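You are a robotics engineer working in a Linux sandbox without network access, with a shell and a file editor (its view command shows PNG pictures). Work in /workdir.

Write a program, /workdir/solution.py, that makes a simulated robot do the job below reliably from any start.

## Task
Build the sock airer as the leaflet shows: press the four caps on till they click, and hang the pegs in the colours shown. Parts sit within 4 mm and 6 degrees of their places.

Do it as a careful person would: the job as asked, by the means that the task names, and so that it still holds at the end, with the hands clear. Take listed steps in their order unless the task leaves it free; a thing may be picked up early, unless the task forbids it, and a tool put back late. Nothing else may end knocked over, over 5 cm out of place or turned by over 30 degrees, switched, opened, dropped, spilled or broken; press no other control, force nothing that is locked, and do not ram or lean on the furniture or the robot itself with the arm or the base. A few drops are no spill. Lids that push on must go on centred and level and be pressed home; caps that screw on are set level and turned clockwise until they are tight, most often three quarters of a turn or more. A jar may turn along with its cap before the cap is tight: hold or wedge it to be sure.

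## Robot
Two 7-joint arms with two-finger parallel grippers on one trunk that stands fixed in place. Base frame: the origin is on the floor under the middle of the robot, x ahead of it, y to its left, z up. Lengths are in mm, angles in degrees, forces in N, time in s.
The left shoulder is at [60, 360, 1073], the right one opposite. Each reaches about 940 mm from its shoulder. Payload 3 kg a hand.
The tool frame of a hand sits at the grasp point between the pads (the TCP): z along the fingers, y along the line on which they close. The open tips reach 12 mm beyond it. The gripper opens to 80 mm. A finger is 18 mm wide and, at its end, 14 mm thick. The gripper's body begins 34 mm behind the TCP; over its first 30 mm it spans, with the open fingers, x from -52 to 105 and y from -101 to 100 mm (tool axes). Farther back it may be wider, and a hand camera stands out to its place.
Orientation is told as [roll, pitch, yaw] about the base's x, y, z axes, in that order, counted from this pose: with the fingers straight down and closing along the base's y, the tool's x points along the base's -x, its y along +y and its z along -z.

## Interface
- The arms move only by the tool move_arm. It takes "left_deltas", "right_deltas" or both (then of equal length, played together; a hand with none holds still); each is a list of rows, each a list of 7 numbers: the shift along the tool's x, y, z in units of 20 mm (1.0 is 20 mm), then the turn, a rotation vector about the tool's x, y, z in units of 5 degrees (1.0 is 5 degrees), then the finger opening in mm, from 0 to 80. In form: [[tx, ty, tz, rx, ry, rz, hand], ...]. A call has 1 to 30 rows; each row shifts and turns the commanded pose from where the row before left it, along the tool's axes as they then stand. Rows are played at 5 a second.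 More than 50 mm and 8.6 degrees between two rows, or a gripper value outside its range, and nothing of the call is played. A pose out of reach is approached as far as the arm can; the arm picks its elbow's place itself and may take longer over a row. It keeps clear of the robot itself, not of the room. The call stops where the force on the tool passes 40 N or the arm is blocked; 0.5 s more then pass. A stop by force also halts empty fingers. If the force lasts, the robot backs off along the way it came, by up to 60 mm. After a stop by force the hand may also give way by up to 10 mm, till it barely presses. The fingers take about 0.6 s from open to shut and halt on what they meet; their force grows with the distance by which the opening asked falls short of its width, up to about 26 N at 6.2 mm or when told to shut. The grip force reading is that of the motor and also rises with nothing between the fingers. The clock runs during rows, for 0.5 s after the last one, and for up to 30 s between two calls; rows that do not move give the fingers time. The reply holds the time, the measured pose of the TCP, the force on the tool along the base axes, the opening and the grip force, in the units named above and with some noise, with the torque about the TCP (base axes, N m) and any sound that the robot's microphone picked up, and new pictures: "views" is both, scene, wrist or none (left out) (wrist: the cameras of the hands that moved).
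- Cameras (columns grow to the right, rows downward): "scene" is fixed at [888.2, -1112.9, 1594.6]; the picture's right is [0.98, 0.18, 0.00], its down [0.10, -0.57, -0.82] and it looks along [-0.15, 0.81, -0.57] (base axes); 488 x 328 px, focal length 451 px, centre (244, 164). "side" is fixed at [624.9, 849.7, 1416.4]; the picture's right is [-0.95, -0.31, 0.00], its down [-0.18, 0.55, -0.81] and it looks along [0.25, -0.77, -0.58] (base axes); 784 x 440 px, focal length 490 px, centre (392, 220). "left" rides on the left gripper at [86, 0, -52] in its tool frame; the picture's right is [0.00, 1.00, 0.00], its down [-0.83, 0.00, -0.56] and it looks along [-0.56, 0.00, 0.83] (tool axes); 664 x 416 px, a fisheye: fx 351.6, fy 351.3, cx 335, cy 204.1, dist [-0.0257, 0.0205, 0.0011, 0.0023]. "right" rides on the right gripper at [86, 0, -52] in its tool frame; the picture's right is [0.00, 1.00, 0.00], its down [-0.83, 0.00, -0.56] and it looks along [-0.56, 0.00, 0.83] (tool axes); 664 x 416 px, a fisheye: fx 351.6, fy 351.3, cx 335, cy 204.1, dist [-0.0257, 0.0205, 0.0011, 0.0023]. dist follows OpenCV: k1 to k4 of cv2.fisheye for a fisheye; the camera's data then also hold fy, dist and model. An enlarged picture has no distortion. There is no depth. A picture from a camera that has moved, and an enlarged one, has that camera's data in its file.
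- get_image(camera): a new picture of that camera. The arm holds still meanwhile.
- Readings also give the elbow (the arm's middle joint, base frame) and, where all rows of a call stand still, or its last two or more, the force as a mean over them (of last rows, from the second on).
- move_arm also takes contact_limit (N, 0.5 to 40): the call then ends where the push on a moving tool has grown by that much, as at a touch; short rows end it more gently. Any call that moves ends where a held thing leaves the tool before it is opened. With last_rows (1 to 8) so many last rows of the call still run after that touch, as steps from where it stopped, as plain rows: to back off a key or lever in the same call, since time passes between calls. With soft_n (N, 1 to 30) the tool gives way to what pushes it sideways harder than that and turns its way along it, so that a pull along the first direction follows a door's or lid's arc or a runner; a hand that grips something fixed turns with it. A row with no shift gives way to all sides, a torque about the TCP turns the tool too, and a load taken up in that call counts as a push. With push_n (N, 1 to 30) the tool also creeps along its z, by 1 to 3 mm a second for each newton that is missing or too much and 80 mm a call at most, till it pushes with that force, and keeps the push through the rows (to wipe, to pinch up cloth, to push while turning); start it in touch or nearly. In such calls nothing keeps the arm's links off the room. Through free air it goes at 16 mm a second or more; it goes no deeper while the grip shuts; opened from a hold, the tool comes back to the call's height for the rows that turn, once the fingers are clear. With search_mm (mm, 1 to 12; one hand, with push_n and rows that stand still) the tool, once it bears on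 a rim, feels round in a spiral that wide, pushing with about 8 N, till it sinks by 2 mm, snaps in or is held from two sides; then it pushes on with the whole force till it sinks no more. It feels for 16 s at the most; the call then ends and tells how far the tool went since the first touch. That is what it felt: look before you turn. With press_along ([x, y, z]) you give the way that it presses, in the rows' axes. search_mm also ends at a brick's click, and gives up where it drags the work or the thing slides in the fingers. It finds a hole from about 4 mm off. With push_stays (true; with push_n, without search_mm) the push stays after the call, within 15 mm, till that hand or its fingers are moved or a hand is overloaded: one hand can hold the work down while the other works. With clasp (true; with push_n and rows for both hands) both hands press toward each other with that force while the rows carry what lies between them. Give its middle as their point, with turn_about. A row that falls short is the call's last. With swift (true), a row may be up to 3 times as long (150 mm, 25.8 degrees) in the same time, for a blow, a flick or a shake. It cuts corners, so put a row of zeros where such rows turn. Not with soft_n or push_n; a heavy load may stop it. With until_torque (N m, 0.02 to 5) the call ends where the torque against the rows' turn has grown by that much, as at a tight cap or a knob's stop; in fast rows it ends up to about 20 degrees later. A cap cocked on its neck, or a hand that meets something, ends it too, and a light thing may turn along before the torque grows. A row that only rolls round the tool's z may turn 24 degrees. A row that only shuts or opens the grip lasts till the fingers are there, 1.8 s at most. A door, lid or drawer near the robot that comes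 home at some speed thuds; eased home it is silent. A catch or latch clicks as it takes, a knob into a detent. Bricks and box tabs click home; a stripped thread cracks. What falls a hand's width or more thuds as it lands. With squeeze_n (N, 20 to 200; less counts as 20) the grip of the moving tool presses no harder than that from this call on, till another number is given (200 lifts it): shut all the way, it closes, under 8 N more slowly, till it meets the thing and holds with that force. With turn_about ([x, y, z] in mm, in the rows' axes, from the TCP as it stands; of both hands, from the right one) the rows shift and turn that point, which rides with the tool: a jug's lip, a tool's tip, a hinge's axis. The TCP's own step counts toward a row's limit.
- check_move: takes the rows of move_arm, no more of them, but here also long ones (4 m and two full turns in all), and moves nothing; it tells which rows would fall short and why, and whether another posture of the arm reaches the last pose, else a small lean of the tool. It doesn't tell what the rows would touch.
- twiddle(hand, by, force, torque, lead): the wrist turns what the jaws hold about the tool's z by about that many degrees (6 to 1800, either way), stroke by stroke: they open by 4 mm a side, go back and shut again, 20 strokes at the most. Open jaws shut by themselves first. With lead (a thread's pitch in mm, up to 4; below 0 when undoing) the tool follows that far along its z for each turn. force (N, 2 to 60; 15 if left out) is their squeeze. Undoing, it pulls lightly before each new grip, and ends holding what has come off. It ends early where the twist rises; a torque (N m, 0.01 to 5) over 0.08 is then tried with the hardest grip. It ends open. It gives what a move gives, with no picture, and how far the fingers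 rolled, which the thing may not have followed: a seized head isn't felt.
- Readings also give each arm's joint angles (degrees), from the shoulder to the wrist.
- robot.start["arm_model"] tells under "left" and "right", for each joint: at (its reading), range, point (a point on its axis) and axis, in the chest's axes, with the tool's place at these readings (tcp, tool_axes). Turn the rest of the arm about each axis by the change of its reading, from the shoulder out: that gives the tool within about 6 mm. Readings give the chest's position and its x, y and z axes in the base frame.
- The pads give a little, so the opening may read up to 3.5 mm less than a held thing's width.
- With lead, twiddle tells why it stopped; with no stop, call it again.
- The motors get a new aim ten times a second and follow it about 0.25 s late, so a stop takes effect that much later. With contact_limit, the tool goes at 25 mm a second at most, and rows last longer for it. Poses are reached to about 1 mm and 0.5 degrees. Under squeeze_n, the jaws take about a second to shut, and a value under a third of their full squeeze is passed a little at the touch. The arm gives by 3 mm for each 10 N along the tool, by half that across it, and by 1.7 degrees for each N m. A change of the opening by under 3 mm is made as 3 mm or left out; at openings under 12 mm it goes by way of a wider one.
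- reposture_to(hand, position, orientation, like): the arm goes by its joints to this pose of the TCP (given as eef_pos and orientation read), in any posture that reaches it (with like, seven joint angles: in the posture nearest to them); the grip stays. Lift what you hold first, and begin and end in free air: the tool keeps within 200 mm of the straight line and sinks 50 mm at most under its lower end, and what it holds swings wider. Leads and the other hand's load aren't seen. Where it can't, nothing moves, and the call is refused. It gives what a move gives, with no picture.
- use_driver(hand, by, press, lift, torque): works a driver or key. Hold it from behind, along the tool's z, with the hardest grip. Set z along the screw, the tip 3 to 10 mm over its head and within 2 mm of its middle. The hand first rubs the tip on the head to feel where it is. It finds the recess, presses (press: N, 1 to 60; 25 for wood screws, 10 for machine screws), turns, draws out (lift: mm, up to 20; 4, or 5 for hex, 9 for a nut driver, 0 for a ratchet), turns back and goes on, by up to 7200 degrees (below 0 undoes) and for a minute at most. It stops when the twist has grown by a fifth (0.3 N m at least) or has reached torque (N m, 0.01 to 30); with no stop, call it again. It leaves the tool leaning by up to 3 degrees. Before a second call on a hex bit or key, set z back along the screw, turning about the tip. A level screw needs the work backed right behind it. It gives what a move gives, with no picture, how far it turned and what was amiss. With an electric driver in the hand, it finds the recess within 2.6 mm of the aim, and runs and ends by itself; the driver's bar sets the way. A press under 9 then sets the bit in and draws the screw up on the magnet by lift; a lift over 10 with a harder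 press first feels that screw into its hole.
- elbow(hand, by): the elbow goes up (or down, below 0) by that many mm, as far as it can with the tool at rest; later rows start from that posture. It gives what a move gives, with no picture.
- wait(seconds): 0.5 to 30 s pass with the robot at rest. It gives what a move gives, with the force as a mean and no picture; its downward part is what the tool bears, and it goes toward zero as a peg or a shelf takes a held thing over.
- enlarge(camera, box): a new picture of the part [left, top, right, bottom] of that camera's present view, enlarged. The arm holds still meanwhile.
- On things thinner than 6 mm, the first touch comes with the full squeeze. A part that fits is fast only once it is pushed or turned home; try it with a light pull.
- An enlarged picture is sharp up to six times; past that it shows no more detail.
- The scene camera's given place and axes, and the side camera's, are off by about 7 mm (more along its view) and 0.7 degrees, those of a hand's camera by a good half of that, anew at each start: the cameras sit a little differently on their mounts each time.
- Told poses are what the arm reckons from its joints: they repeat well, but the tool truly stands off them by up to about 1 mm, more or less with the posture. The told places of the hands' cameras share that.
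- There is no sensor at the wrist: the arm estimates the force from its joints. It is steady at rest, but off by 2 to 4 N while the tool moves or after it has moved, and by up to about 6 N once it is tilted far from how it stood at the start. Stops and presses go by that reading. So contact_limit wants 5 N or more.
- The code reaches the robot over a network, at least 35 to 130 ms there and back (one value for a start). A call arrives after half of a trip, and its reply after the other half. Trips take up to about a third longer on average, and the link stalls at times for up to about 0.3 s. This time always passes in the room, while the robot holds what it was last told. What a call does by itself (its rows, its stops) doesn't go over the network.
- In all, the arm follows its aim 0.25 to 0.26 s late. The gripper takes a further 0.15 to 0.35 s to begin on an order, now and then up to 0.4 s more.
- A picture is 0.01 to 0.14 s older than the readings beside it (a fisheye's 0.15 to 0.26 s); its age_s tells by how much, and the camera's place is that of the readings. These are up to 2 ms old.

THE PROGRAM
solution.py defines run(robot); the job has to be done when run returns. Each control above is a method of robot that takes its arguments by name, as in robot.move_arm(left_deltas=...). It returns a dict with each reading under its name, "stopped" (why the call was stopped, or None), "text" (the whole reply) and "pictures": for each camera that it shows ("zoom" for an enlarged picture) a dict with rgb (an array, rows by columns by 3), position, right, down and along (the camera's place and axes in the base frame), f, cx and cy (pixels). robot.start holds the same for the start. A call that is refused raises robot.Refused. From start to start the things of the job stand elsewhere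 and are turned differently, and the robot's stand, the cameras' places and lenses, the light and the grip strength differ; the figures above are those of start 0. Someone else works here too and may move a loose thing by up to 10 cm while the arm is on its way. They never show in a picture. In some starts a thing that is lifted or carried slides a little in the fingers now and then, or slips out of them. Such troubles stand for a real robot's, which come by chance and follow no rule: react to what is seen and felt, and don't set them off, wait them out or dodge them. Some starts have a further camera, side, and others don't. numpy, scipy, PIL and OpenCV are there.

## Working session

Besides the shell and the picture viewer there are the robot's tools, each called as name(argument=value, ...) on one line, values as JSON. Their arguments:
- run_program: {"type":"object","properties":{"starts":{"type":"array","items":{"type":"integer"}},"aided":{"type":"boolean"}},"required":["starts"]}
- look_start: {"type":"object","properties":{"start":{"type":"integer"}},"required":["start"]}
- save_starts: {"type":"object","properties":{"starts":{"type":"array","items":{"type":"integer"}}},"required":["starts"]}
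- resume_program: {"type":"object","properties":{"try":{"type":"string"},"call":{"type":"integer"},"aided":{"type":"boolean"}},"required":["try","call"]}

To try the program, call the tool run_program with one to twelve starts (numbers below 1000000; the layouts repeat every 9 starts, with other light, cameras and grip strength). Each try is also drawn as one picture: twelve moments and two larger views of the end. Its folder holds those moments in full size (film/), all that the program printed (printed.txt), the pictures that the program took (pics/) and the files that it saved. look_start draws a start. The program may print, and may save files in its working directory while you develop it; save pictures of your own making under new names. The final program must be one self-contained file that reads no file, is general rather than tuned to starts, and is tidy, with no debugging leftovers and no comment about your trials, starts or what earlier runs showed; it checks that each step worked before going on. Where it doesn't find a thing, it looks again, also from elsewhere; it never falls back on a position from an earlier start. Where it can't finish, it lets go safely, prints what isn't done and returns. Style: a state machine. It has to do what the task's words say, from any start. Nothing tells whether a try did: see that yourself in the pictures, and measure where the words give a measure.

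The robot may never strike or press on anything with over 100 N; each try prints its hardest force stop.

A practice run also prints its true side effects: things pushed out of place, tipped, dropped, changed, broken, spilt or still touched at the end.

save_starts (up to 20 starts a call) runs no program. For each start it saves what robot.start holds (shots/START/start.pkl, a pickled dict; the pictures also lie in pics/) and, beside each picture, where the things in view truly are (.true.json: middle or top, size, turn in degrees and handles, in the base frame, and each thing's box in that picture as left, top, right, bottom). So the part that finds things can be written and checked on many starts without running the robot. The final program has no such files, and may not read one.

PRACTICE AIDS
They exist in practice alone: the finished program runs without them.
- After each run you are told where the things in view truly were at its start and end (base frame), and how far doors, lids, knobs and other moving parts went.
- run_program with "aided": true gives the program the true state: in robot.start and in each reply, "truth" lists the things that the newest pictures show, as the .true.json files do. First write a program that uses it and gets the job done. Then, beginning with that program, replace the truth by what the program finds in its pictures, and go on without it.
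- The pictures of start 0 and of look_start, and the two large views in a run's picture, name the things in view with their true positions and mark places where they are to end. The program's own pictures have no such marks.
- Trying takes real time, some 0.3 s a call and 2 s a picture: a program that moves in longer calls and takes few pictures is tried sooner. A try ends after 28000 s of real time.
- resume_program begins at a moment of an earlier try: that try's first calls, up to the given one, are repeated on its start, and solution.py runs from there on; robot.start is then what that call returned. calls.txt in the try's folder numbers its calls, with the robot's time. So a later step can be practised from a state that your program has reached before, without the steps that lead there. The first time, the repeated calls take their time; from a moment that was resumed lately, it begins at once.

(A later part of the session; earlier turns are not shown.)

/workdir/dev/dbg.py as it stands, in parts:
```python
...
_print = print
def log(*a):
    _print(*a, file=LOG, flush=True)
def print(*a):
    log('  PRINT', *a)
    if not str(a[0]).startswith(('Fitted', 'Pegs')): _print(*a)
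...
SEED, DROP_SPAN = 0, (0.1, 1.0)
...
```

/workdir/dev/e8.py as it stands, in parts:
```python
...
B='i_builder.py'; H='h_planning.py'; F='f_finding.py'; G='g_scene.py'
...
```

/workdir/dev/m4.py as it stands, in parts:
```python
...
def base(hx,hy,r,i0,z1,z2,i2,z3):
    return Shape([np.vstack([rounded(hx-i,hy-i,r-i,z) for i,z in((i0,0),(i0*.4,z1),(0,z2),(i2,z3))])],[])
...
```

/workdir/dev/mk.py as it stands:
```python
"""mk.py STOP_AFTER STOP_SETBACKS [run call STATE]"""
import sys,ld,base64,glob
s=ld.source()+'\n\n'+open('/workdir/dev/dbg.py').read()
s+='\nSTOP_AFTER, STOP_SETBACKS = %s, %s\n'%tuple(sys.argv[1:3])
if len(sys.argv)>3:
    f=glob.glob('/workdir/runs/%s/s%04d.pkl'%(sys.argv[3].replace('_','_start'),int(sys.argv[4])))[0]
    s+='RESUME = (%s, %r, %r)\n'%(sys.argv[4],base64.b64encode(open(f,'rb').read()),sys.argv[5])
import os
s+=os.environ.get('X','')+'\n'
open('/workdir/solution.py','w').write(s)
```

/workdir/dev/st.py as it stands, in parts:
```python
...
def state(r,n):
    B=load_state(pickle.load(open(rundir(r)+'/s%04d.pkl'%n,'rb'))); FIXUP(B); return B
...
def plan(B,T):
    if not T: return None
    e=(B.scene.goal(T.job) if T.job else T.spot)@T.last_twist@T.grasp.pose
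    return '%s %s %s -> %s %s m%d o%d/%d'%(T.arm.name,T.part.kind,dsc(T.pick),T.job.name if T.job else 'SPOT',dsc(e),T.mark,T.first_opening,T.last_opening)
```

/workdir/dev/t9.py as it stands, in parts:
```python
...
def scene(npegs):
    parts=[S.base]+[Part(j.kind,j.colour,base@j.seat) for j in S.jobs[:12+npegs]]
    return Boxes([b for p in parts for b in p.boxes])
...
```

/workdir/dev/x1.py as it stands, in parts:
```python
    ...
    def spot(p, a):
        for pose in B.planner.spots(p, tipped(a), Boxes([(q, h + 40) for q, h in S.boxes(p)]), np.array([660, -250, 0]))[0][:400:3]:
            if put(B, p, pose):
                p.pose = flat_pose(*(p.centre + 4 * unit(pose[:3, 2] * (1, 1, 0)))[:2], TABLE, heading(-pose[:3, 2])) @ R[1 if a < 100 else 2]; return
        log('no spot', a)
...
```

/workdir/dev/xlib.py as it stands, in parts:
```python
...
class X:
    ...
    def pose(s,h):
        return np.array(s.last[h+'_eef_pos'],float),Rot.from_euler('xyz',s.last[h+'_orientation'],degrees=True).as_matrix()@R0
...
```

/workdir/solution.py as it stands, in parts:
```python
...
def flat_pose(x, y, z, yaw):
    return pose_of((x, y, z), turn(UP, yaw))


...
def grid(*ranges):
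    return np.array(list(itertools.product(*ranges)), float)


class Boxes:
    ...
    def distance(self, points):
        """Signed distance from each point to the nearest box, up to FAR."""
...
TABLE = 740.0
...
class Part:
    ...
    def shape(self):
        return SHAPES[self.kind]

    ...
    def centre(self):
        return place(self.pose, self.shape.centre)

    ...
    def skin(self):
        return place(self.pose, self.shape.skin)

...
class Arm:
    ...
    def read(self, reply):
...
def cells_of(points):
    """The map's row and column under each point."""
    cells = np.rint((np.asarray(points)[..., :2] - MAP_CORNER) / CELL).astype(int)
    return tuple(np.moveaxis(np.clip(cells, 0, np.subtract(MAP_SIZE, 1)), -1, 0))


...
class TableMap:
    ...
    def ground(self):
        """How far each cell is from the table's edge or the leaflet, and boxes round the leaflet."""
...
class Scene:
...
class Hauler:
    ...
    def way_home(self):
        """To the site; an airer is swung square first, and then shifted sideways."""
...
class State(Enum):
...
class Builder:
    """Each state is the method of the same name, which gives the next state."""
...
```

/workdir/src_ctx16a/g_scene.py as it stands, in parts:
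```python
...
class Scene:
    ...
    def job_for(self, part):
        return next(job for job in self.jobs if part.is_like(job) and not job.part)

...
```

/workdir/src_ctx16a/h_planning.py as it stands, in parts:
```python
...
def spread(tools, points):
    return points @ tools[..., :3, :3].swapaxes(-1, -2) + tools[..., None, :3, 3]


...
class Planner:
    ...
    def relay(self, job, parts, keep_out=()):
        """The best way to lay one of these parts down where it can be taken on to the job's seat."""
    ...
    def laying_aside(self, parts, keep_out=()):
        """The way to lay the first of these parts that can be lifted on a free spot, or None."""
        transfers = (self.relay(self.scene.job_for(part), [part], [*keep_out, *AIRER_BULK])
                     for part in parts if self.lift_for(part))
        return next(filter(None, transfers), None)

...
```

```bash
cd /workdir; sed -n 295,400p src/h_planning.py; grep -n "def parts_for" -A6 src/g_scene.py; sed -n 120,200p dev/dbg.py; cd dev; ./lg.sh 044_700 150 | grep -E "PLAN|HAUL|CHOOSE" | head -30; ls ../runs/044_start700/s*.pkl | head -30
```

```text
        """How far the part has to be lifted to come clear of what it lies on or in; 0 if it lies under something."""
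        if not part.askew:
            return LIFT[part.kind]
        obstacles, rises = Boxes(self.scene.boxes(part)), np.arange(0, 260, 6)
        rooms = np.array([obstacles.distance(part.skin + rise * UP).min() for rise in rises])
        if part.kind != "peg" and rooms.min() < min(rooms[0], 0) - 3:
            return 0
        return rises[np.argmax((rooms > 10) & (rises >= LIFT[part.kind]))] or LIFT[part.kind]

    def easing(self, part):
        """The motion that levels a slat which hangs on a leg's pin, where it would jam."""
        if part.is_slat:
            holes = place(part.pose, np.outer((1, -1), (part.shape.length / 2 - 13) * X))
            legs = Boxes([item for leg in self.scene.fitted if leg.kind == "leg" for item in leg.boxes])
            for hole in sorted(holes[legs.distance(holes) < 1], key=lambda hole: -hole[2]):
                return pose_of(hole, Rotation.align_vectors(UP, part.pose[:3, 2])[0].as_matrix()) @ pose_of(-hole)
        return np.eye(4)

    def spots(self, part, resting, obstacles, near):
        """Free places on the table for a part, the roomy and near ones first."""
        period = 360 if abs(resting[2, 2]) < 0.9 else 180 if part.is_slat else 1
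        places = grid(range(630, 880, 35), range(-595, 600, 35), range(0, period, 30))
        poses = np.array([flat_pose(x, y, TABLE, yaw) @ resting for x, y, yaw in places])
        skins = spread(poses, part.shape.skin[:: 1 + len(part.shape.skin) // 40])
        room = np.minimum(self.scene.ground[cells_of(skins)].min(1), obstacles.distance(skins).min(1))
        costs = np.linalg.norm(places[:, :2] - near[:2], axis=1) / 80 - np.minimum(room, 45) / 6
        costs += np.maximum(places[:, 0] - 780, 0) / 30
        order = [k for k in np.argsort(costs) if room[k] > 14 and not is_behind_site(places[k], 15)]
        return poses[order], costs[order]

    def onward(self, job):
        """For each arm, the marks of the grasps at the job's seat once the base is at its site."""
        with self.scene.airer_at(SITE):
            return {arm: self.seats(arm, job, *self.scene.loose).best() - seat_costs(job.kind, GRASPS[job.kind])
                    for arm in self.arms}

    def relay(self, job, parts, keep_out=()):
        """The best way to lay one of these parts down where it can be taken on to the job's seat."""
        kind = job.kind
        onward = self.onward(job)
        attempts = [(GRASPS[kind], 0)] + [(GRASPS[kind] + SPARE_GRASPS[kind], skew) for skew in SKEWS]
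        for grasps, skew in attempts:
            firsts = [(arm, part, self.picks(arm, part, grasps, skew))
                      for arm in self.arms for part in parts if not skew or is_lying(kind, part.pose)]
            firsts.sort(key=lambda item: -(item[2].best() - item[2].costs).max())
            for (arm, part, first), resting in itertools.product(firsts[:3], LAID_DOWN[kind]):
                obstacles = Boxes(self.scene.boxes(part) + list(keep_out))
                transfer = self.by_way_of(arm, part, first, resting, obstacles, onward)
                if transfer:
                    return transfer
        return None

    def best_at_spots(self, arm, kind, spots, grasps, marks, obstacles):
        """For each spot, the best total of the arm's better grasps, which come with these marks."""
        turns = twists(kind, spots[0])
        turns, grips = turns[:: 1 + len(turns) // 8, None], np.array([grasp.pose for grasp in grasps])
        opening = SHAPES[kind].width + 12
        possible = hand_room(spots[0] @ turns @ grips, opening, Boxes([])).max(0) > 0
        chosen = [g for g in np.argsort(-marks) if marks[g] > UNFIT / 2 and possible[g]][:8]
        if not chosen:
            return np.full(len(spots), UNFIT)
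        tools = spots[:, None, None] @ turns @ grips[chosen]
        there, _ = rate(arm, tools.reshape(-1, 4, 4), opening, obstacles, LIFT[kind])
        return (there.reshape(tools.shape[:3]) + marks[chosen]).max((1, 2))

    def by_way_of(self, arm, part, first, resting, obstacles, onward):
        kind, marks = part.kind, first.best() - first.costs
        if marks.max() < UNFIT / 2:
            return None
        spots, spot_costs = self.spots(part, resting, obstacles, part.centre)
        settling = np.eye(4) if resting[2, 2] > 0.9 else inverse(resting) @ toppled(kind, resting, 0)
        totals = np.full(len(spots), UNFIT)
        perfect = marks.max() + max(later.max() for later in onward.values()) + 60
        for start in range(0, min(len(spots), 600), 50):
            batch = slice(start, start + 50)
            totals[batch] = self.best_at_spots(arm, kind, spots[batch], first.grasps, marks, obstacles)
            if totals[batch].max() > UNFIT / 2:
                settled = spots[batch] @ settling
                totals[batch] += np.max([self.best_at_spots(other, kind, settled, GRASPS[kind], later, obstacles)
                                         for other, later in onward.items()], axis=0)
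            if totals.max() > perfect - 2 - start / 25:
                break
        if not len(spots) or totals.max() < UNFIT / 2:
            return None
        spot = spots[np.argmax(totals - spot_costs)]
        last = holds_at(arm, kind, spot, first.grasps, obstacles, LIFT[kind])
        transfer = best_transfer(arm, part, first, last, first.costs)
        if transfer:
            transfer.spot = spot
        return transfer

    def landing(self, arm, part, tool, held, opening, keep_out):
        """The transfer that lays down a part which is held so: level if the grasp allows it, else as it is."""
        first = Holds([Grasp(inverse(held) @ tool, 0)], inverse(part.pose) @ held[None, None], np.zeros((1, 1)),
                      arm.joints[None, None], np.full((1, 1), opening), part.shape.width)
        lowest = min(place(held, part.shape.corners)[:, 2].min(), place(tool, finger_balls(0)[:, :3])[:, 2].min() - 4)
        as_held = shifted(held, -np.r_[place(held, part.shape.centre)[:2], lowest])
        obstacles, onward = Boxes(self.scene.boxes(part) + keep_out + AIRER_BULK), self.onward(self.scene.job_for(part))
        transfers = (self.by_way_of(arm, part, first, resting, obstacles, onward)
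                     for resting in (*LAID_DOWN[part.kind], as_held))
        return next(filter(None, transfers), None)

    def viewpoint(self, point, distance, arms, hiding, yaws=range(0, 360, 30)):
        """An arm and a pose from which its camera sees the point from about that far."""
        obstacles, choices = Boxes(self.scene.boxes()), []
        angles = grid(yaws, (-15, 0, 15, 30), (1, 1.3, 1.7))
67:    def parts_for(self, job):
68-        return [part for part in self.loose if part.is_like(job)]
69-
70-    def job_for(self, part):
71-        return next(job for job in self.jobs if part.is_like(job) and not job.part)
72-
73-    def pegs_round(self, part):
STOP_AFTER, STOP_SETBACKS, RESUME = 99, 99, None
def FIXUP(B):
    B.scene.__dict__.setdefault("clue", None); B.transfer = None; B.detours = 0
    for a in B.arms: a.__dict__.setdefault('span', 0); a.__dict__.setdefault('popped', False)
    B.planner.__dict__.setdefault('failed_picks', [])
    B.hauler = Hauler(B.scene, B.arms); B.__dict__.setdefault('stray', None); B.catch = None
    for j in B.scene.jobs: j.__dict__.setdefault('clicked', j.done); j.__dict__.setdefault('doubted', False)
    B.scene.block = [(p, h - (7, 7, 0) if h[:2].min() > 50 else h) for p, h in B.scene.block]

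def run(robot):
    global SPY
    SPY = Spy(robot)
    try:
        if RESUME:
            B = load_state(pickle.loads(base64.b64decode(RESUME[1]))); B.robot = SPY; SPY.n = RESUME[0]
            for a in B.arms: a.robot = SPY
            B.setbacks = 0
            FIXUP(B)
            B.run(State[RESUME[2]])
        else:
            Builder(SPY).run()
    except Halt:
        print('halted at', SPY.n)
    except Exception:
        import traceback; log(traceback.format_exc()); _print('CRASH', traceback.format_exc()[-250:])
    import resource
    log('END t=%.0f calls %d cpu %.0f rss %d' % (SPY.t, SPY.n, time.process_time(), resource.getrusage(resource.RUSAGE_SELF).ru_maxrss / 1024))

_swivel = Arm.swivel
def swivel(a, postures):
    q, p, t = a.joints, a.pose, SPY.t
    _swivel(a, postures)
    log('  SWIVEL', a.name, len(postures), p[:3, 3], q.round(), '->', a.joints.round(), 'off %.0f' % np.abs(a.joints - postures[-1]).max(), 'moved %.1f %.1f' % apart(p, a.pose), 'dt %.1f' % (SPY.t - t))
Arm.swivel = swivel
# ---- drop injection
DROPS = None     # kind -> chance per carry
SKIP = ()        # kinds that are left where they fall
import zlib
_travel = Builder.travel
def travel(B, arm, target, opening=None, onward=()):
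    if DROPS and arm.load and SPY.state in ('align', 'lay_down') and apart(arm.pose, target)[0] > 60:
        if 'rng' not in SPY.__dict__: SPY.rng = np.random.default_rng(zlib.crc32(np.array(SPY.start['left_eef_pos']).tobytes()) + SEED); SPY.dropped = Counter()
        job = B.transfer.job
        if job and not SPY.dropped[job.name] and SPY.rng.random() < DROPS.get(arm.load.kind, 0):
            SPY.dropped[job.name] += 1
            for o in B.arms:
                if o is not arm: B.park(o)
            poses = [arm.pose] + paced([arm.pose] + B.planner.route(arm, target), ROW_SHIFT)
            k = int(len(poses) * SPY.rng.uniform(*DROP_SPAN)); rows = []
            for i, (a, b) in enumerate(zip(poses, poses[1:])):
                c = inverse(a) @ b
                rows.append([*c[:3, 3] / 20, *Rotation.from_matrix(c[:3, :3]).as_rotvec(degrees=True) / 5, 0 if i < k - 1 else arm.span + 14])
            rows = (rows + [[0] * 6 + [arm.span + 14]] * 3)[:k + 3]
            log('  DROP', job.name, 'row', k, 'of', len(poses), poses[min(k, len(poses) - 1)][:3, 3]); _print('drop', job.name, end='; ')
            load = arm.load; arm.load = None; arm.play(rows); arm.grip(0); arm.load = load; SPY.lost = job
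            SPY.troubles -= 1
            arm.check_load()
    return _travel(B, arm, target, opening, onward)
Builder.travel = travel
SEED, DROP_SPAN = 0, (0.1, 1.0)
_take_stock = Builder.take_stock
def take_stock(B):
    r = _take_stock(B)
    for p in B.scene.loose:
        if p.askew or p.kind in ('cap', 'peg') and not p.upright: log('  FALLEN', p.kind, p.colour, p.centre, 'axis', np.round(100 * p.pose[:3, p.shape.axis]), 'askew' * p.askew)
    job = SPY.__dict__.get('lost')
    if job and job.kind in SKIP:
        if B.searches < 2 and r is not State.CHOOSE or B.searches == 0 and len(B.views) == 4:
            B.searches = 1
            if len(B.views) == 4: return State.LOOK_CLOSER
        B.scene.jobs.remove(job); SPY.lost = None; B.stale, B.searches, B.setbacks = False, 0, 0
        B.scene.loose = [p for p in B.scene.loose if p.upright and not p.askew]
        return State.CHOOSE
    return r
Builder.take_stock = take_stock
 PLAN right bar (616,-66) y92 l0 -> SPOT (770,-560) y0 l0 m62 o38/38 cpu 1s
 PLAN right bar (703,19) y91 l0 -> SPOT (710,-490) y0 l0 m59 o38/38 cpu 1s
 HAUL right [854.4 -3.4] 9 -> [688. 3.] 0 cpu 2
 PLAN right cap (829,-220) y119 l30 -> SPOT (630,-245) y-135 l30 m58 o32/32 cpu 2s
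 PLAN left leg (801,384) y6 l0 -> SPOT (724,473) y-60 l0 m60 o28/28 cpu 4s
 PLAN left leg (724,473) y-60 l39 -> far right leg (751,-127) y0 l-49 m60 o28/28 cpu 1s
 PLAN left leg (823,192) y3 l-9 -> SPOT (724,473) y-60 l-10 m60 o28/28 cpu 2s
 PLAN left leg (724,473) y-60 l39 -> near right leg (612,-118) y-90 l-50 m61 o28/28 cpu 1s
 PLAN left leg (683,550) y-59 l40 -> near right leg (614,-118) y-90 l-49 m61 o28/28 cpu 1s
 PLAN left leg (834,265) y-6 l-10 -> SPOT (724,473) y-60 l-10 m60 o28/28 cpu 2s
 PLAN left leg (724,473) y-60 l39 -> far left leg (760,137) y-90 l-49 m61 o28/28 cpu 0s
 PLAN left leg (824,310) y3 l0 -> SPOT (770,294) y89 l0 m59 o28/28 cpu 2s
 PLAN left leg (824,309) y12 l0 -> SPOT (780,333) y-120 l0 m59 o28/28 cpu 1s
 PLAN left leg (780,333) y-120 l39 -> near left leg (613,137) y-89 l-50 m61 o28/28 cpu 1s
 PLAN left rail (666,291) y-94 l10 -> right rail (689,-126) y-179 l9 m59 o34/34 cpu 0s
../runs/044_start700/s0020.pkl
../runs/044_start700/s0036.pkl
../runs/044_start700/s0046.pkl
../runs/044_start700/s0053.pkl
../runs/044_start700/s0063.pkl
../runs/044_start700/s0078.pkl
../runs/044_start700/s0080.pkl
../runs/044_start700/s0089.pkl
../runs/044_start700/s0098.pkl
../runs/044_start700/s0110.pkl
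../runs/044_start700/s0112.pkl
../runs/044_start700/s0114.pkl
../runs/044_start700/s0116.pkl
../runs/044_start700/s0125.pkl
../runs/044_start700/s0132.pkl
../runs/044_start700/s0146.pkl
../runs/044_start700/s0148.pkl
../runs/044_start700/s0154.pkl
../runs/044_start700/s0163.pkl
../runs/044_start700/s0175.pkl
../runs/044_start700/s0177.pkl
../runs/044_start700/s0187.pkl
../runs/044_start700/s0200.pkl
../runs/044_start700/s0202.pkl
../runs/044_start700/s0211.pkl
../runs/044_start700/s0221.pkl
../runs/044_start700/s0225.pkl
../runs/044_start700/s0237.pkl
../runs/044_start700/s0246.pkl
```

```bash
cd /workdir/dev; cat >> dbg.py <<'EOF'
# ---- planting a part behind the site
PLANTS = None    # list of (kind, hide_until)
_choose, _spots, _behind, _parts_for = Builder.choose, Planner.spots, is_behind_site, Scene.parts_for
def choose(B):
    global is_behind_site
    if PLANTS and not B.stale:
        if 'plant' not in SPY.__dict__:
            rng = SPY.prng = np.random.default_rng(zlib.crc32(np.array(SPY.start['left_eef_pos']).tobytes()) + SEED)
            SPY.plant = PLANTS[int(rng.integers(len(PLANTS)))]; SPY.planted = 0; _print('plant', SPY.plant)
        kind, until = SPY.plant
        there = [p for p in B.scene.loose if p.kind == kind and p.centre[0] > 800 and abs(p.centre[1]) < 110 and SPY.planted]
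        is_behind_site = _behind if len(B.scene.fitted) >= until and SPY.planted else lambda *a: False
        Scene.parts_for = lambda s, job: ([p for p in _parts_for(s, job) if p not in there] or _parts_for(s, job)) if len(s.fitted) < until else _parts_for(s, job)
        if not SPY.planted and not B.scene.fitted and not B.hauler.way_home():
            def spots(P, part, resting, obstacles, near):
                places = grid(range(830, 890, 15), range(-70, 71, 35), range(0, 360, 15))
                poses = np.array([flat_pose(x, y, TABLE, yaw) @ resting for x, y, yaw in places])
                skins = spread(poses, part.shape.skin[:: 1 + len(part.shape.skin) // 40])
                room = np.minimum(P.scene.ground[cells_of(skins)].min(1), obstacles.distance(skins).min(1))
                order = [k for k in SPY.prng.permutation(len(poses)) if room[k] > 10]
                return poses[order], np.arange(len(order)) * 2.0
            Planner.spots = spots
            B.transfer = B.planner.laying_aside([p for p in B.scene.loose if p.kind == kind])
            Planner.spots = _spots
            SPY.planted = 1
            if B.transfer:
                log('  PLANT', kind, B.transfer.spot[:2, 3]); return State.REACH
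            _print('no plant')
    return _choose(B)
Builder.choose = choose
EOF
grep -n "def laying_aside" -A12 ../src/h_planning.py
X="PLANTS=[('leg',3),('leg',3),('rail',4),('leg',0),('leg',1)]; SEED=2" python3 mk.py 6 9; python3 -c "
import ast;ast.parse(open('/workdir/solution.py').read())"
```

```text
501:    def laying_aside(self, parts, keep_out=()):
502-        """The way to lay the first of these parts that can be lifted on a free spot, or None."""
503-        transfers = (self.relay(self.scene.job_for(part), [part], [*keep_out, *AIRER_BULK])
504-                     for part in parts if self.lift_for(part))
505-        return next(filter(None, transfers), None)
506-
507-    def caps_shut_in(self):
508-        """The caps that the built airer would leave no room to grasp."""
509-        return [part for part in self.scene.loose if part.kind == "cap"
510-                and max(self.picks(arm, part, GRASPS["cap"], more=AIRER_BULK).marks.max() for arm in self.arms) < 24]
```

run_program(starts=[700,601,602,603,604,605], aided=true)

```text
start 700: the program ran to its end; ended at 437 s after 238 calls; force stops 0; side effects: none; picture: runs/045_start700/film.png
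truly, at the start (base frame, mm): teal airer base middle [855.0, -3.0, 758.0], turned -81.0 degrees; white airer leg middle [847.0, 194.0, 748.0], turned -87.0 degrees; white airer leg middle [856.0, 263.0, 748.0], turned -97.0 degrees; white airer leg middle [846.0, 312.0, 748.0], turned -87.0 degrees; white airer leg middle [824.0, 386.0, 748.0], turned -83.0 degrees; grey end rail middle [604.0, 259.0, 746.0], turned 4.0 degrees; wooden peg bar middle [617.0, -67.0, 746.0], turned -88.0 degrees; grey end rail middle [667.0, 292.0, 746.0], turned -5.0 degrees; wooden peg bar middle [703.0, 44.0, 746.0], turned -89.0 degrees; red dolly peg middle [818.0, -323.0, 786.0], turned -91.0 degrees; red dolly peg middle [770.0, -368.0, 786.0], turned -91.0 degrees; yellow dolly peg middle [771.0, -278.0, 786.0], turned -91.0 degrees; yellow dolly peg middle [817.0, -413.0, 786.0], turned -91.0 degrees; purple dolly peg middle [769.0, -413.0, 786.0], turned -91.0 degrees; purple dolly peg middle [819.0, -278.0, 786.0], turned -91.0 degrees; blue dolly peg middle [818.0, -368.0, 786.0], turned -91.0 degrees
truly, at the end (base frame, mm): teal airer base middle [686.0, -1.0, 758.0], turned -90.0 degrees; white airer leg middle [614.0, -130.0, 852.0], turned -180.0 degrees; white airer leg middle [758.0, 127.0, 852.0], turned -180.0 degrees; white airer leg middle [612.0, 127.0, 852.0], turned -180.0 degrees; white airer leg middle [760.0, -128.0, 852.0], turned -90.0 degrees; grey end rail middle [686.0, 127.0, 926.0], turned 90.0 degrees; wooden peg bar middle [770.0, -560.0, 746.0], turned -180.0 degrees; grey end rail middle [687.0, -130.0, 926.0], turned -90.0 degrees; wooden peg bar middle [735.0, -490.0, 746.0], turned 180.0 degrees; red dolly peg middle [818.0, -323.0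, 786.0], turned -91.0 degrees; red dolly peg middle [770.0, -368.0, 786.0], turned -91.0 degrees; yellow dolly peg middle [771.0, -278.0, 786.0], turned -91.0 degrees; yellow dolly peg middle [817.0, -413.0, 786.0], turned -91.0 degrees; purple dolly peg middle [769.0, -413.0, 786.0], turned -91.0 degrees; purple dolly peg middle [819.0, -278.0, 786.0], turned -91.0 degrees; blue dolly peg middle [818.0, -368.0, 786.0], turned -91.0 degrees
plant ('leg', 3)
no plant
halted at 238

start 601: the program ran to its end; ended at 435 s after 243 calls; force stops 0; side effects: none; picture: runs/045_start601/film.png
truly, at the start (base frame, mm): teal airer base middle [855.0, -3.0, 758.0], turned -81.0 degrees; white airer leg middle [847.0, 194.0, 748.0], turned -87.0 degrees; white airer leg middle [856.0, 263.0, 748.0], turned -97.0 degrees; white airer leg middle [846.0, 312.0, 748.0], turned -87.0 degrees; white airer leg middle [824.0, 386.0, 748.0], turned -83.0 degrees; grey end rail middle [604.0, 259.0, 746.0], turned 4.0 degrees; wooden peg bar middle [617.0, -67.0, 746.0], turned -88.0 degrees; grey end rail middle [667.0, 292.0, 746.0], turned -5.0 degrees; wooden peg bar middle [703.0, 44.0, 746.0], turned -89.0 degrees; red dolly peg middle [818.0, -323.0, 786.0], turned -91.0 degrees; red dolly peg middle [770.0, -368.0, 786.0], turned -91.0 degrees; yellow dolly peg middle [771.0, -278.0, 786.0], turned -91.0 degrees; yellow dolly peg middle [817.0, -413.0, 786.0], turned -91.0 degrees; purple dolly peg middle [769.0, -413.0, 786.0], turned -91.0 degrees; purple dolly peg middle [819.0, -278.0, 786.0], turned -91.0 degrees; blue dolly peg middle [818.0, -368.0, 786.0], turned -91.0 degrees
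truly, at the end (base frame, mm): teal airer base middle [687.0, -3.0, 758.0], turned -90.0 degrees; white airer leg middle [613.0, -131.0, 852.0], turned 180.0 degrees; white airer leg middle [760.0, 125.0, 852.0], turned 180.0 degrees; white airer leg middle [614.0, 125.0, 852.0], turned 180.0 degrees; white airer leg middle [760.0, -131.0, 852.0], turned -90.0 degrees; grey end rail middle [687.0, 125.0, 926.0], turned 90.0 degrees; wooden peg bar middle [770.0, -560.0, 746.0], turned -180.0 degrees; grey end rail middle [686.0, -131.0, 926.0], turned -90.0 degrees; wooden peg bar middle [736.0, -490.0, 746.0], turned 180.0 degrees; red dolly peg middle [818.0, -323.0, 786.0], turned -91.0 degrees; red dolly peg middle [770.0, -368.0, 786.0], turned -91.0 degrees; yellow dolly peg middle [771.0, -278.0, 786.0], turned -91.0 degrees; yellow dolly peg middle [817.0, -413.0, 786.0], turned -91.0 degrees; purple dolly peg middle [769.0, -413.0, 786.0], turned -91.0 degrees; purple dolly peg middle [819.0, -278.0, 786.0], turned -91.0 degrees; blue dolly peg middle [818.0, -368.0, 786.0], turned -91.0 degrees
plant ('leg', 1)
no plant
halted at 243

start 602: the program ran to its end; ended at 444 s after 263 calls; force stops 0; side effects: none; picture: runs/045_start602/film.png
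truly, at the start (base frame, mm): teal airer base middle [857.0, 19.0, 758.0], turned -77.0 degrees; white airer leg middle [830.0, 210.0, 748.0], turned -90.0 degrees; white airer leg middle [814.0, 272.0, 748.0], turned -89.0 degrees; white airer leg middle [821.0, 322.0, 748.0], turned -93.0 degrees; white airer leg middle [822.0, 394.0, 748.0], turned -85.0 degrees; grey end rail middle [624.0, 257.0, 746.0], turned -2.0 degrees; wooden peg bar middle [633.0, -105.0, 746.0], turned -89.0 degrees; grey end rail middle [667.0, 275.0, 746.0], turned -2.0 degrees; wooden peg bar middle [681.0, -27.0, 746.0], turned -88.0 degrees; red dolly peg middle [833.0, -236.0, 786.0], turned -83.0 degrees; red dolly peg middle [791.0, -286.0, 786.0], turned -83.0 degrees; yellow dolly peg middle [780.0, -197.0, 786.0], turned -83.0 degrees; yellow dolly peg middle [844.0, -325.0, 786.0], turned -83.0 degrees; purple dolly peg middle [797.0, -331.0, 786.0], turned -83.0 degrees; purple dolly peg middle [828.0, -191.0, 786.0], turned -83.0 degrees; blue dolly peg middle [839.0, -281.0, 786.0], turned -83.0 degrees
truly, at the end (base frame, mm): teal airer base middle [689.0, -1.0, 758.0], turned -90.0 degrees; white airer leg middle [615.0, 126.0, 852.0], turned -179.0 degrees; white airer leg middle [761.0, 127.0, 852.0], turned -180.0 degrees; white airer leg middle [617.0, -130.0, 852.0], turned -180.0 degrees; white airer leg middle [763.0, -128.0, 852.0], turned -90.0 degrees; grey end rail middle [691.0, -128.0, 926.0], turned -90.0 degrees; wooden peg bar middle [735.0, -491.0, 746.0], turned 150.0 degrees; grey end rail middle [689.0, 127.0, 926.0], turned -90.0 degrees; wooden peg bar middle [875.0, -457.0, 746.0], turned -30.0 degrees; red dolly peg middle [833.0,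 -236.0, 786.0], turned -83.0 degrees; red dolly peg middle [791.0, -286.0, 786.0], turned -83.0 degrees; yellow dolly peg middle [780.0, -197.0, 786.0], turned -83.0 degrees; yellow dolly peg middle [844.0, -325.0, 786.0], turned -83.0 degrees; purple dolly peg middle [797.0, -331.0, 786.0], turned -83.0 degrees; purple dolly peg middle [828.0, -191.0, 786.0], turned -83.0 degrees; blue dolly peg middle [839.0, -281.0, 786.0], turned -83.0 degrees
plant ('leg', 3)
#39 Setback in REACH: the bar is not where it was
no plant
halted at 263

start 603: the program ran to its end; ended at 502 s after 262 calls; force stops 0; side effects: none; picture: runs/045_start603/film.png
truly, at the start (base frame, mm): teal airer base middle [836.0, 13.0, 758.0], turned -97.0 degrees; white airer leg middle [852.0, 216.0, 748.0], turned -84.0 degrees; white airer leg middle [830.0, 269.0, 748.0], turned -87.0 degrees; white airer leg middle [830.0, 310.0, 748.0], turned -90.0 degrees; white airer leg middle [849.0, 353.0, 748.0], turned -84.0 degrees; grey end rail middle [624.0, 291.0, 746.0], turned 3.0 degrees; wooden peg bar middle [619.0, -12.0, 746.0], turned -88.0 degrees; grey end rail middle [682.0, 244.0, 746.0], turned -7.0 degrees; wooden peg bar middle [681.0, -43.0, 746.0], turned -86.0 degrees; red dolly peg middle [826.0, -249.0, 786.0], turned -76.0 degrees; red dolly peg middle [790.0, -304.0, 786.0], turned -76.0 degrees; yellow dolly peg middle [769.0, -216.0, 786.0], turned -76.0 degrees; yellow dolly peg middle [848.0, -336.0, 786.0], turned -76.0 degrees; purple dolly peg middle [801.0, -347.0, 786.0], turned -76.0 degrees; purple dolly peg middle [815.0, -205.0, 786.0], turned -76.0 degrees; blue dolly peg middle [837.0, -292.0, 786.0], turned -76.0 degrees
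truly, at the end (base frame, mm): teal airer base middle [687.0, 9.0, 758.0], turned -90.0 degrees; white airer leg middle [760.0, -120.0, 852.0], turned 180.0 degrees; white airer leg middle [614.0, -119.0, 852.0], turned 180.0 degrees; white airer leg middle [761.0, 136.0, 852.0], turned 180.0 degrees; white airer leg middle [615.0, 137.0, 852.0], turned 180.0 degrees; grey end rail middle [688.0, 137.0, 926.0], turned -90.0 degrees; wooden peg bar middle [770.0, -490.0, 746.0], turned 179.0 degrees; grey end rail middle [687.0, -119.0, 926.0], turned 90.0 degrees; wooden peg bar middle [770.0, -560.0, 746.0], turned 180.0 degrees; red dolly peg middle [826.0, -249.0, 786.0], turned -76.0 degrees; red dolly peg middle [790.0, -304.0, 786.0], turned -76.0 degrees; yellow dolly peg middle [769.0, -216.0, 786.0], turned -76.0 degrees; yellow dolly peg middle [848.0, -336.0, 786.0], turned -76.0 degrees; purple dolly peg middle [801.0, -347.0, 786.0], turned -76.0 degrees; purple dolly peg middle [815.0, -205.0, 786.0], turned -76.0 degrees; blue dolly peg middle [837.0, -292.0, 786.0], turned -76.0 degrees
plant ('leg', 3)
no plant
#139 Setback in REACH: the leg is not where it was
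halted at 262

start 604: the program ran to its end; ended at 460 s after 263 calls; force stops 0; side effects: none; picture: runs/045_start604/film.png
truly, at the start (base frame, mm): teal airer base middle [848.0, 16.0, 758.0], turned -102.0 degrees; white airer leg middle [843.0, 221.0, 748.0], turned -87.0 degrees; white airer leg middle [830.0, 260.0, 748.0], turned -90.0 degrees; white airer leg middle [818.0, 305.0, 748.0], turned -86.0 degrees; white airer leg middle [825.0, 387.0, 748.0], turned -95.0 degrees; grey end rail middle [625.0, 284.0, 746.0], turned -2.0 degrees; wooden peg bar middle [640.0, -95.0, 746.0], turned -93.0 degrees; grey end rail middle [678.0, 301.0, 746.0], turned 0.0 degrees; wooden peg bar middle [687.0, 0.0, 746.0], turned -90.0 degrees; red dolly peg middle [875.0, -291.0, 786.0], turned -104.0 degrees; red dolly peg middle [818.0, -323.0, 786.0], turned -104.0 degrees; yellow dolly peg middle [839.0, -236.0, 786.0], turned -104.0 degrees; yellow dolly peg middle [854.0, -378.0, 786.0], turned -104.0 degrees; purple dolly peg middle [807.0, -367.0, 786.0], turned -104.0 degrees; purple dolly peg middle [886.0, -247.0, 786.0], turned -104.0 degrees; blue dolly peg middle [864.0, -335.0, 786.0], turned -104.0 degrees
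truly, at the end (base frame, mm): teal airer base middle [689.0, 9.0, 758.0], turned -90.0 degrees; white airer leg middle [617.0, 138.0, 852.0], turned 180.0 degrees; white airer leg middle [763.0, 137.0, 852.0], turned 180.0 degrees; white airer leg middle [762.0, -119.0, 852.0], turned -90.0 degrees; white airer leg middle [616.0, -118.0, 852.0], turned 180.0 degrees; grey end rail middle [691.0, 137.0, 926.0], turned -90.0 degrees; wooden peg bar middle [770.0, -490.0, 746.0], turned -180.0 degrees; grey end rail middle [689.0, -119.0, 926.0], turned -90.0 degrees; wooden peg bar middle [771.0, -560.0, 746.0], turned 180.0 degrees; red dolly peg middle [875.0, -291.0, 786.0], turned -104.0 degrees; red dolly peg middle [818.0, -323.0, 786.0], turned -104.0 degrees; yellow dolly peg middle [839.0, -236.0, 786.0], turned -104.0 degrees; yellow dolly peg middle [854.0, -378.0, 786.0], turned -104.0 degrees; purple dolly peg middle [807.0, -367.0, 786.0], turned -104.0 degrees; purple dolly peg middle [886.0, -247.0, 786.0], turned -104.0 degrees; blue dolly peg middle [864.0, -335.0, 786.0], turned -104.0 degrees
plant ('leg', 1)
no plant
halted at 263

start 605: the program ran to its end; ended at 581 s after 316 calls; force stops 0; side effects: none; picture: runs/045_start605/film.png
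truly, at the start (base frame, mm): teal airer base middle [852.0, -5.0, 758.0], turned -76.0 degrees; white airer leg middle [897.0, 195.0, 748.0], turned -89.0 degrees; white airer leg middle [872.0, 241.0, 748.0], turned -85.0 degrees; white airer leg middle [845.0, 289.0, 748.0], turned -93.0 degrees; white airer leg middle [840.0, 361.0, 748.0], turned -95.0 degrees; grey end rail middle [611.0, 296.0, 746.0], turned 6.0 degrees; wooden peg bar middle [636.0, -65.0, 746.0], turned -88.0 degrees; grey end rail middle [672.0, 313.0, 746.0], turned -7.0 degrees; wooden peg bar middle [688.0, 15.0, 746.0], turned -92.0 degrees; red dolly peg middle [829.0, -309.0, 786.0], turned -88.0 degrees; red dolly peg middle [783.0, -356.0, 786.0], turned -88.0 degrees; yellow dolly peg middle [780.0, -266.0, 786.0], turned -88.0 degrees; yellow dolly peg middle [833.0, -399.0, 786.0], turned -88.0 degrees; purple dolly peg middle [785.0, -401.0, 786.0], turned -88.0 degrees; purple dolly peg middle [827.0, -264.0, 786.0], turned -88.0 degrees; blue dolly peg middle [831.0, -354.0, 786.0], turned -88.0 degrees
truly, at the end (base frame, mm): teal airer base middle [687.0, -7.0, 758.0], turned -90.0 degrees; white airer leg middle [614.0, 121.0, 852.0], turned 180.0 degrees; white airer leg middle [760.0, 120.0, 852.0], turned -180.0 degrees; white airer leg middle [613.0, -135.0, 852.0], turned 180.0 degrees; white airer leg middle [759.0, -135.0, 852.0], turned -90.0 degrees; grey end rail middle [687.0, 120.0, 926.0], turned 90.0 degrees; wooden peg bar middle [770.0, -526.0, 746.0], turned 180.0 degrees; grey end rail middle [686.0, -135.0, 926.0], turned -90.0 degrees; wooden peg bar middle [770.0, -595.0, 746.0], turned 180.0 degrees; red dolly peg middle [829.0, -309.0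, 786.0], turned -88.0 degrees; red dolly peg middle [783.0, -356.0, 786.0], turned -88.0 degrees; yellow dolly peg middle [780.0, -266.0, 786.0], turned -88.0 degrees; yellow dolly peg middle [833.0, -399.0, 786.0], turned -88.0 degrees; purple dolly peg middle [785.0, -401.0, 786.0], turned -88.0 degrees; purple dolly peg middle [827.0, -264.0, 786.0], turned -88.0 degrees; blue dolly peg middle [831.0, -354.0, 786.0], turned -88.0 degrees
plant ('rail', 4)
no plant
#59 Setback in REACH: the cap is not where it was
#165 Setback in GRASP: the leg has slipped from the left hand
halted at 316
```

```bash
cd /workdir/dev; export OMP_NUM_THREADS=1; python3 - <<'EOF'
s=open('dbg.py').read()
s=s.replace("B.transfer = B.planner.laying_aside([p for p in B.scene.loose if p.kind == kind])","P = [p for p in B.scene.loose if p.kind == kind]; B.transfer = B.planner.relay(B.scene.job_for(P[0]), P)")
open('dbg.py','w').write(s)
EOF
cat st.py | head -40
cat > t69.py <<'EOF'
from st import *
for run,n in (('044_700',63),('044_700',78)):
  for kind in ('leg','rail'):
    B=state(run,n); S=B.scene; rng=np.random.default_rng(1)
    def spots(P, part, resting, obstacles, near):
        places = grid(range(830, 890, 15), range(-70, 71, 35), range(0, 360, 15))
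        poses = np.array([flat_pose(x, y, TABLE, yaw) @ resting for x, y, yaw in places])
        skins = spread(poses, part.shape.skin[:: 1 + len(part.shape.skin) // 40])
        room = np.minimum(P.scene.ground[cells_of(skins)].min(1), obstacles.distance(skins).min(1))
        order = [k for k in rng.permutation(len(poses)) if room[k] > 10]
        print(len(order), P.scene.ground[cells_of(skins)].min(1).max())
        return poses[order], np.arange(len(order)) * 2.0
    Planner.spots=spots
    P=[p for p in S.loose if p.kind==kind]
    T=B.planner.relay(S.job_for(P[0]),P)
    print(n,S.base.pose[:2,3],kind,T and plan(B,T))
EOF
python3 t69.py
```

```text
"""offline access to dumped states"""
exec(open('/workdir/dev/ov.py').read().split("if __name__")[0])
import time
_s=open('/workdir/dev/dbg.py').read(); exec(_s[_s.index('def load_state'):_s.index('class Halt')])
exec(_s[_s.index('def FIXUP'):_s.index('def run(robot)')])
def state(r,n):
    B=load_state(pickle.load(open(rundir(r)+'/s%04d.pkl'%n,'rb'))); FIXUP(B); return B
def dsc(p): return '(%d,%d,%d) y%d l%d'%(*p[:3,3],heading(-p[:3,0]),np.degrees(np.arcsin(p[2,0])))
def plan(B,T):
    if not T: return None
    e=(B.scene.goal(T.job) if T.job else T.spot)@T.last_twist@T.grasp.pose
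    return '%s %s %s -> %s %s m%d o%d/%d'%(T.arm.name,T.part.kind,dsc(T.pick),T.job.name if T.job else 'SPOT',dsc(e),T.mark,T.first_opening,T.last_opening)
179 110.0
185 110.0
179 110.0
179 110.0
185 110.0
179 110.0
179 110.0
179 110.0
179 110.0
185 110.0
179 110.0
179 110.0
185 110.0
179 110.0
63 [687.96   0.53] leg None
200 110.0
240 110.0
241 110.0
467 110.0
200 110.0
240 110.0
241 110.0
467 110.0
200 110.0
240 110.0
241 110.0
467 110.0
200 110.0
240 110.0
241 110.0
467 110.0
200 110.0
240 110.0
241 110.0
467 110.0
200 110.0
240 110.0
241 110.0
467 110.0
200 110.0
240 110.0
241 110.0
467 110.0
200 110.0
240 110.0
241 110.0
467 110.0
200 110.0
240 110.0
241 110.0
467 110.0
200 110.0
240 110.0
241 110.0
467 110.0
200 110.0
240 110.0
241 110.0
467 110.0
200 110.0
240 110.0
241 110.0
467 110.0
200 110.0
63 [687.96   0.53] rail left rail (605,233,756) y-36 l30 -> SPOT (823,59,756) y104 l30 m46 o67/34
179 110.0
78 [687.96   0.53] leg left leg (732,460,756) y-60 l39 -> SPOT (831,64,756) y104 l39 m55 o28/28
200 110.0
240 110.0
241 110.0
467 110.0
200 110.0
240 110.0
241 110.0
467 110.0
200 110.0
240 110.0
241 110.0
467 110.0
200 110.0
240 110.0
241 110.0
467 110.0
200 110.0
240 110.0
241 110.0
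467 110.0
200 110.0
240 110.0
241 110.0
467 110.0
200 110.0
240 110.0
241 110.0
467 110.0
200 110.0
240 110.0
241 110.0
467 110.0
200 110.0
240 110.0
241 110.0
467 110.0
200 110.0
240 110.0
241 110.0
467 110.0
200 110.0
240 110.0
241 110.0
467 110.0
200 110.0
240 110.0
241 110.0
467 110.0
200 110.0
78 [687.96   0.53] rail left rail (605,233,756) y-36 l30 -> SPOT (823,59,756) y104 l30 m46 o67/34
```

```bash
cd /workdir/dev; python3 - <<'EOF'
s=open('dbg.py').read()
s=s.replace("""            SPY.planted = 1
            if B.transfer:
                log(""","""            if B.transfer:
                SPY.planted = 1; log(""").replace("            _print('no plant')\n","")
s=s.replace("range(830, 890, 15), range(-70, 71, 35)","range(830, 890, 15), range(-70, 36, 15)")
open('dbg.py','w').write(s)
EOF
X="PLANTS=[('leg',3),('leg',3),('rail',4),('leg',0),('leg',1)]; SEED=2" python3 mk.py 6 9; python3 -c "
import ast;ast.parse(open('/workdir/solution.py').read())"
```

```text
(no output)
```

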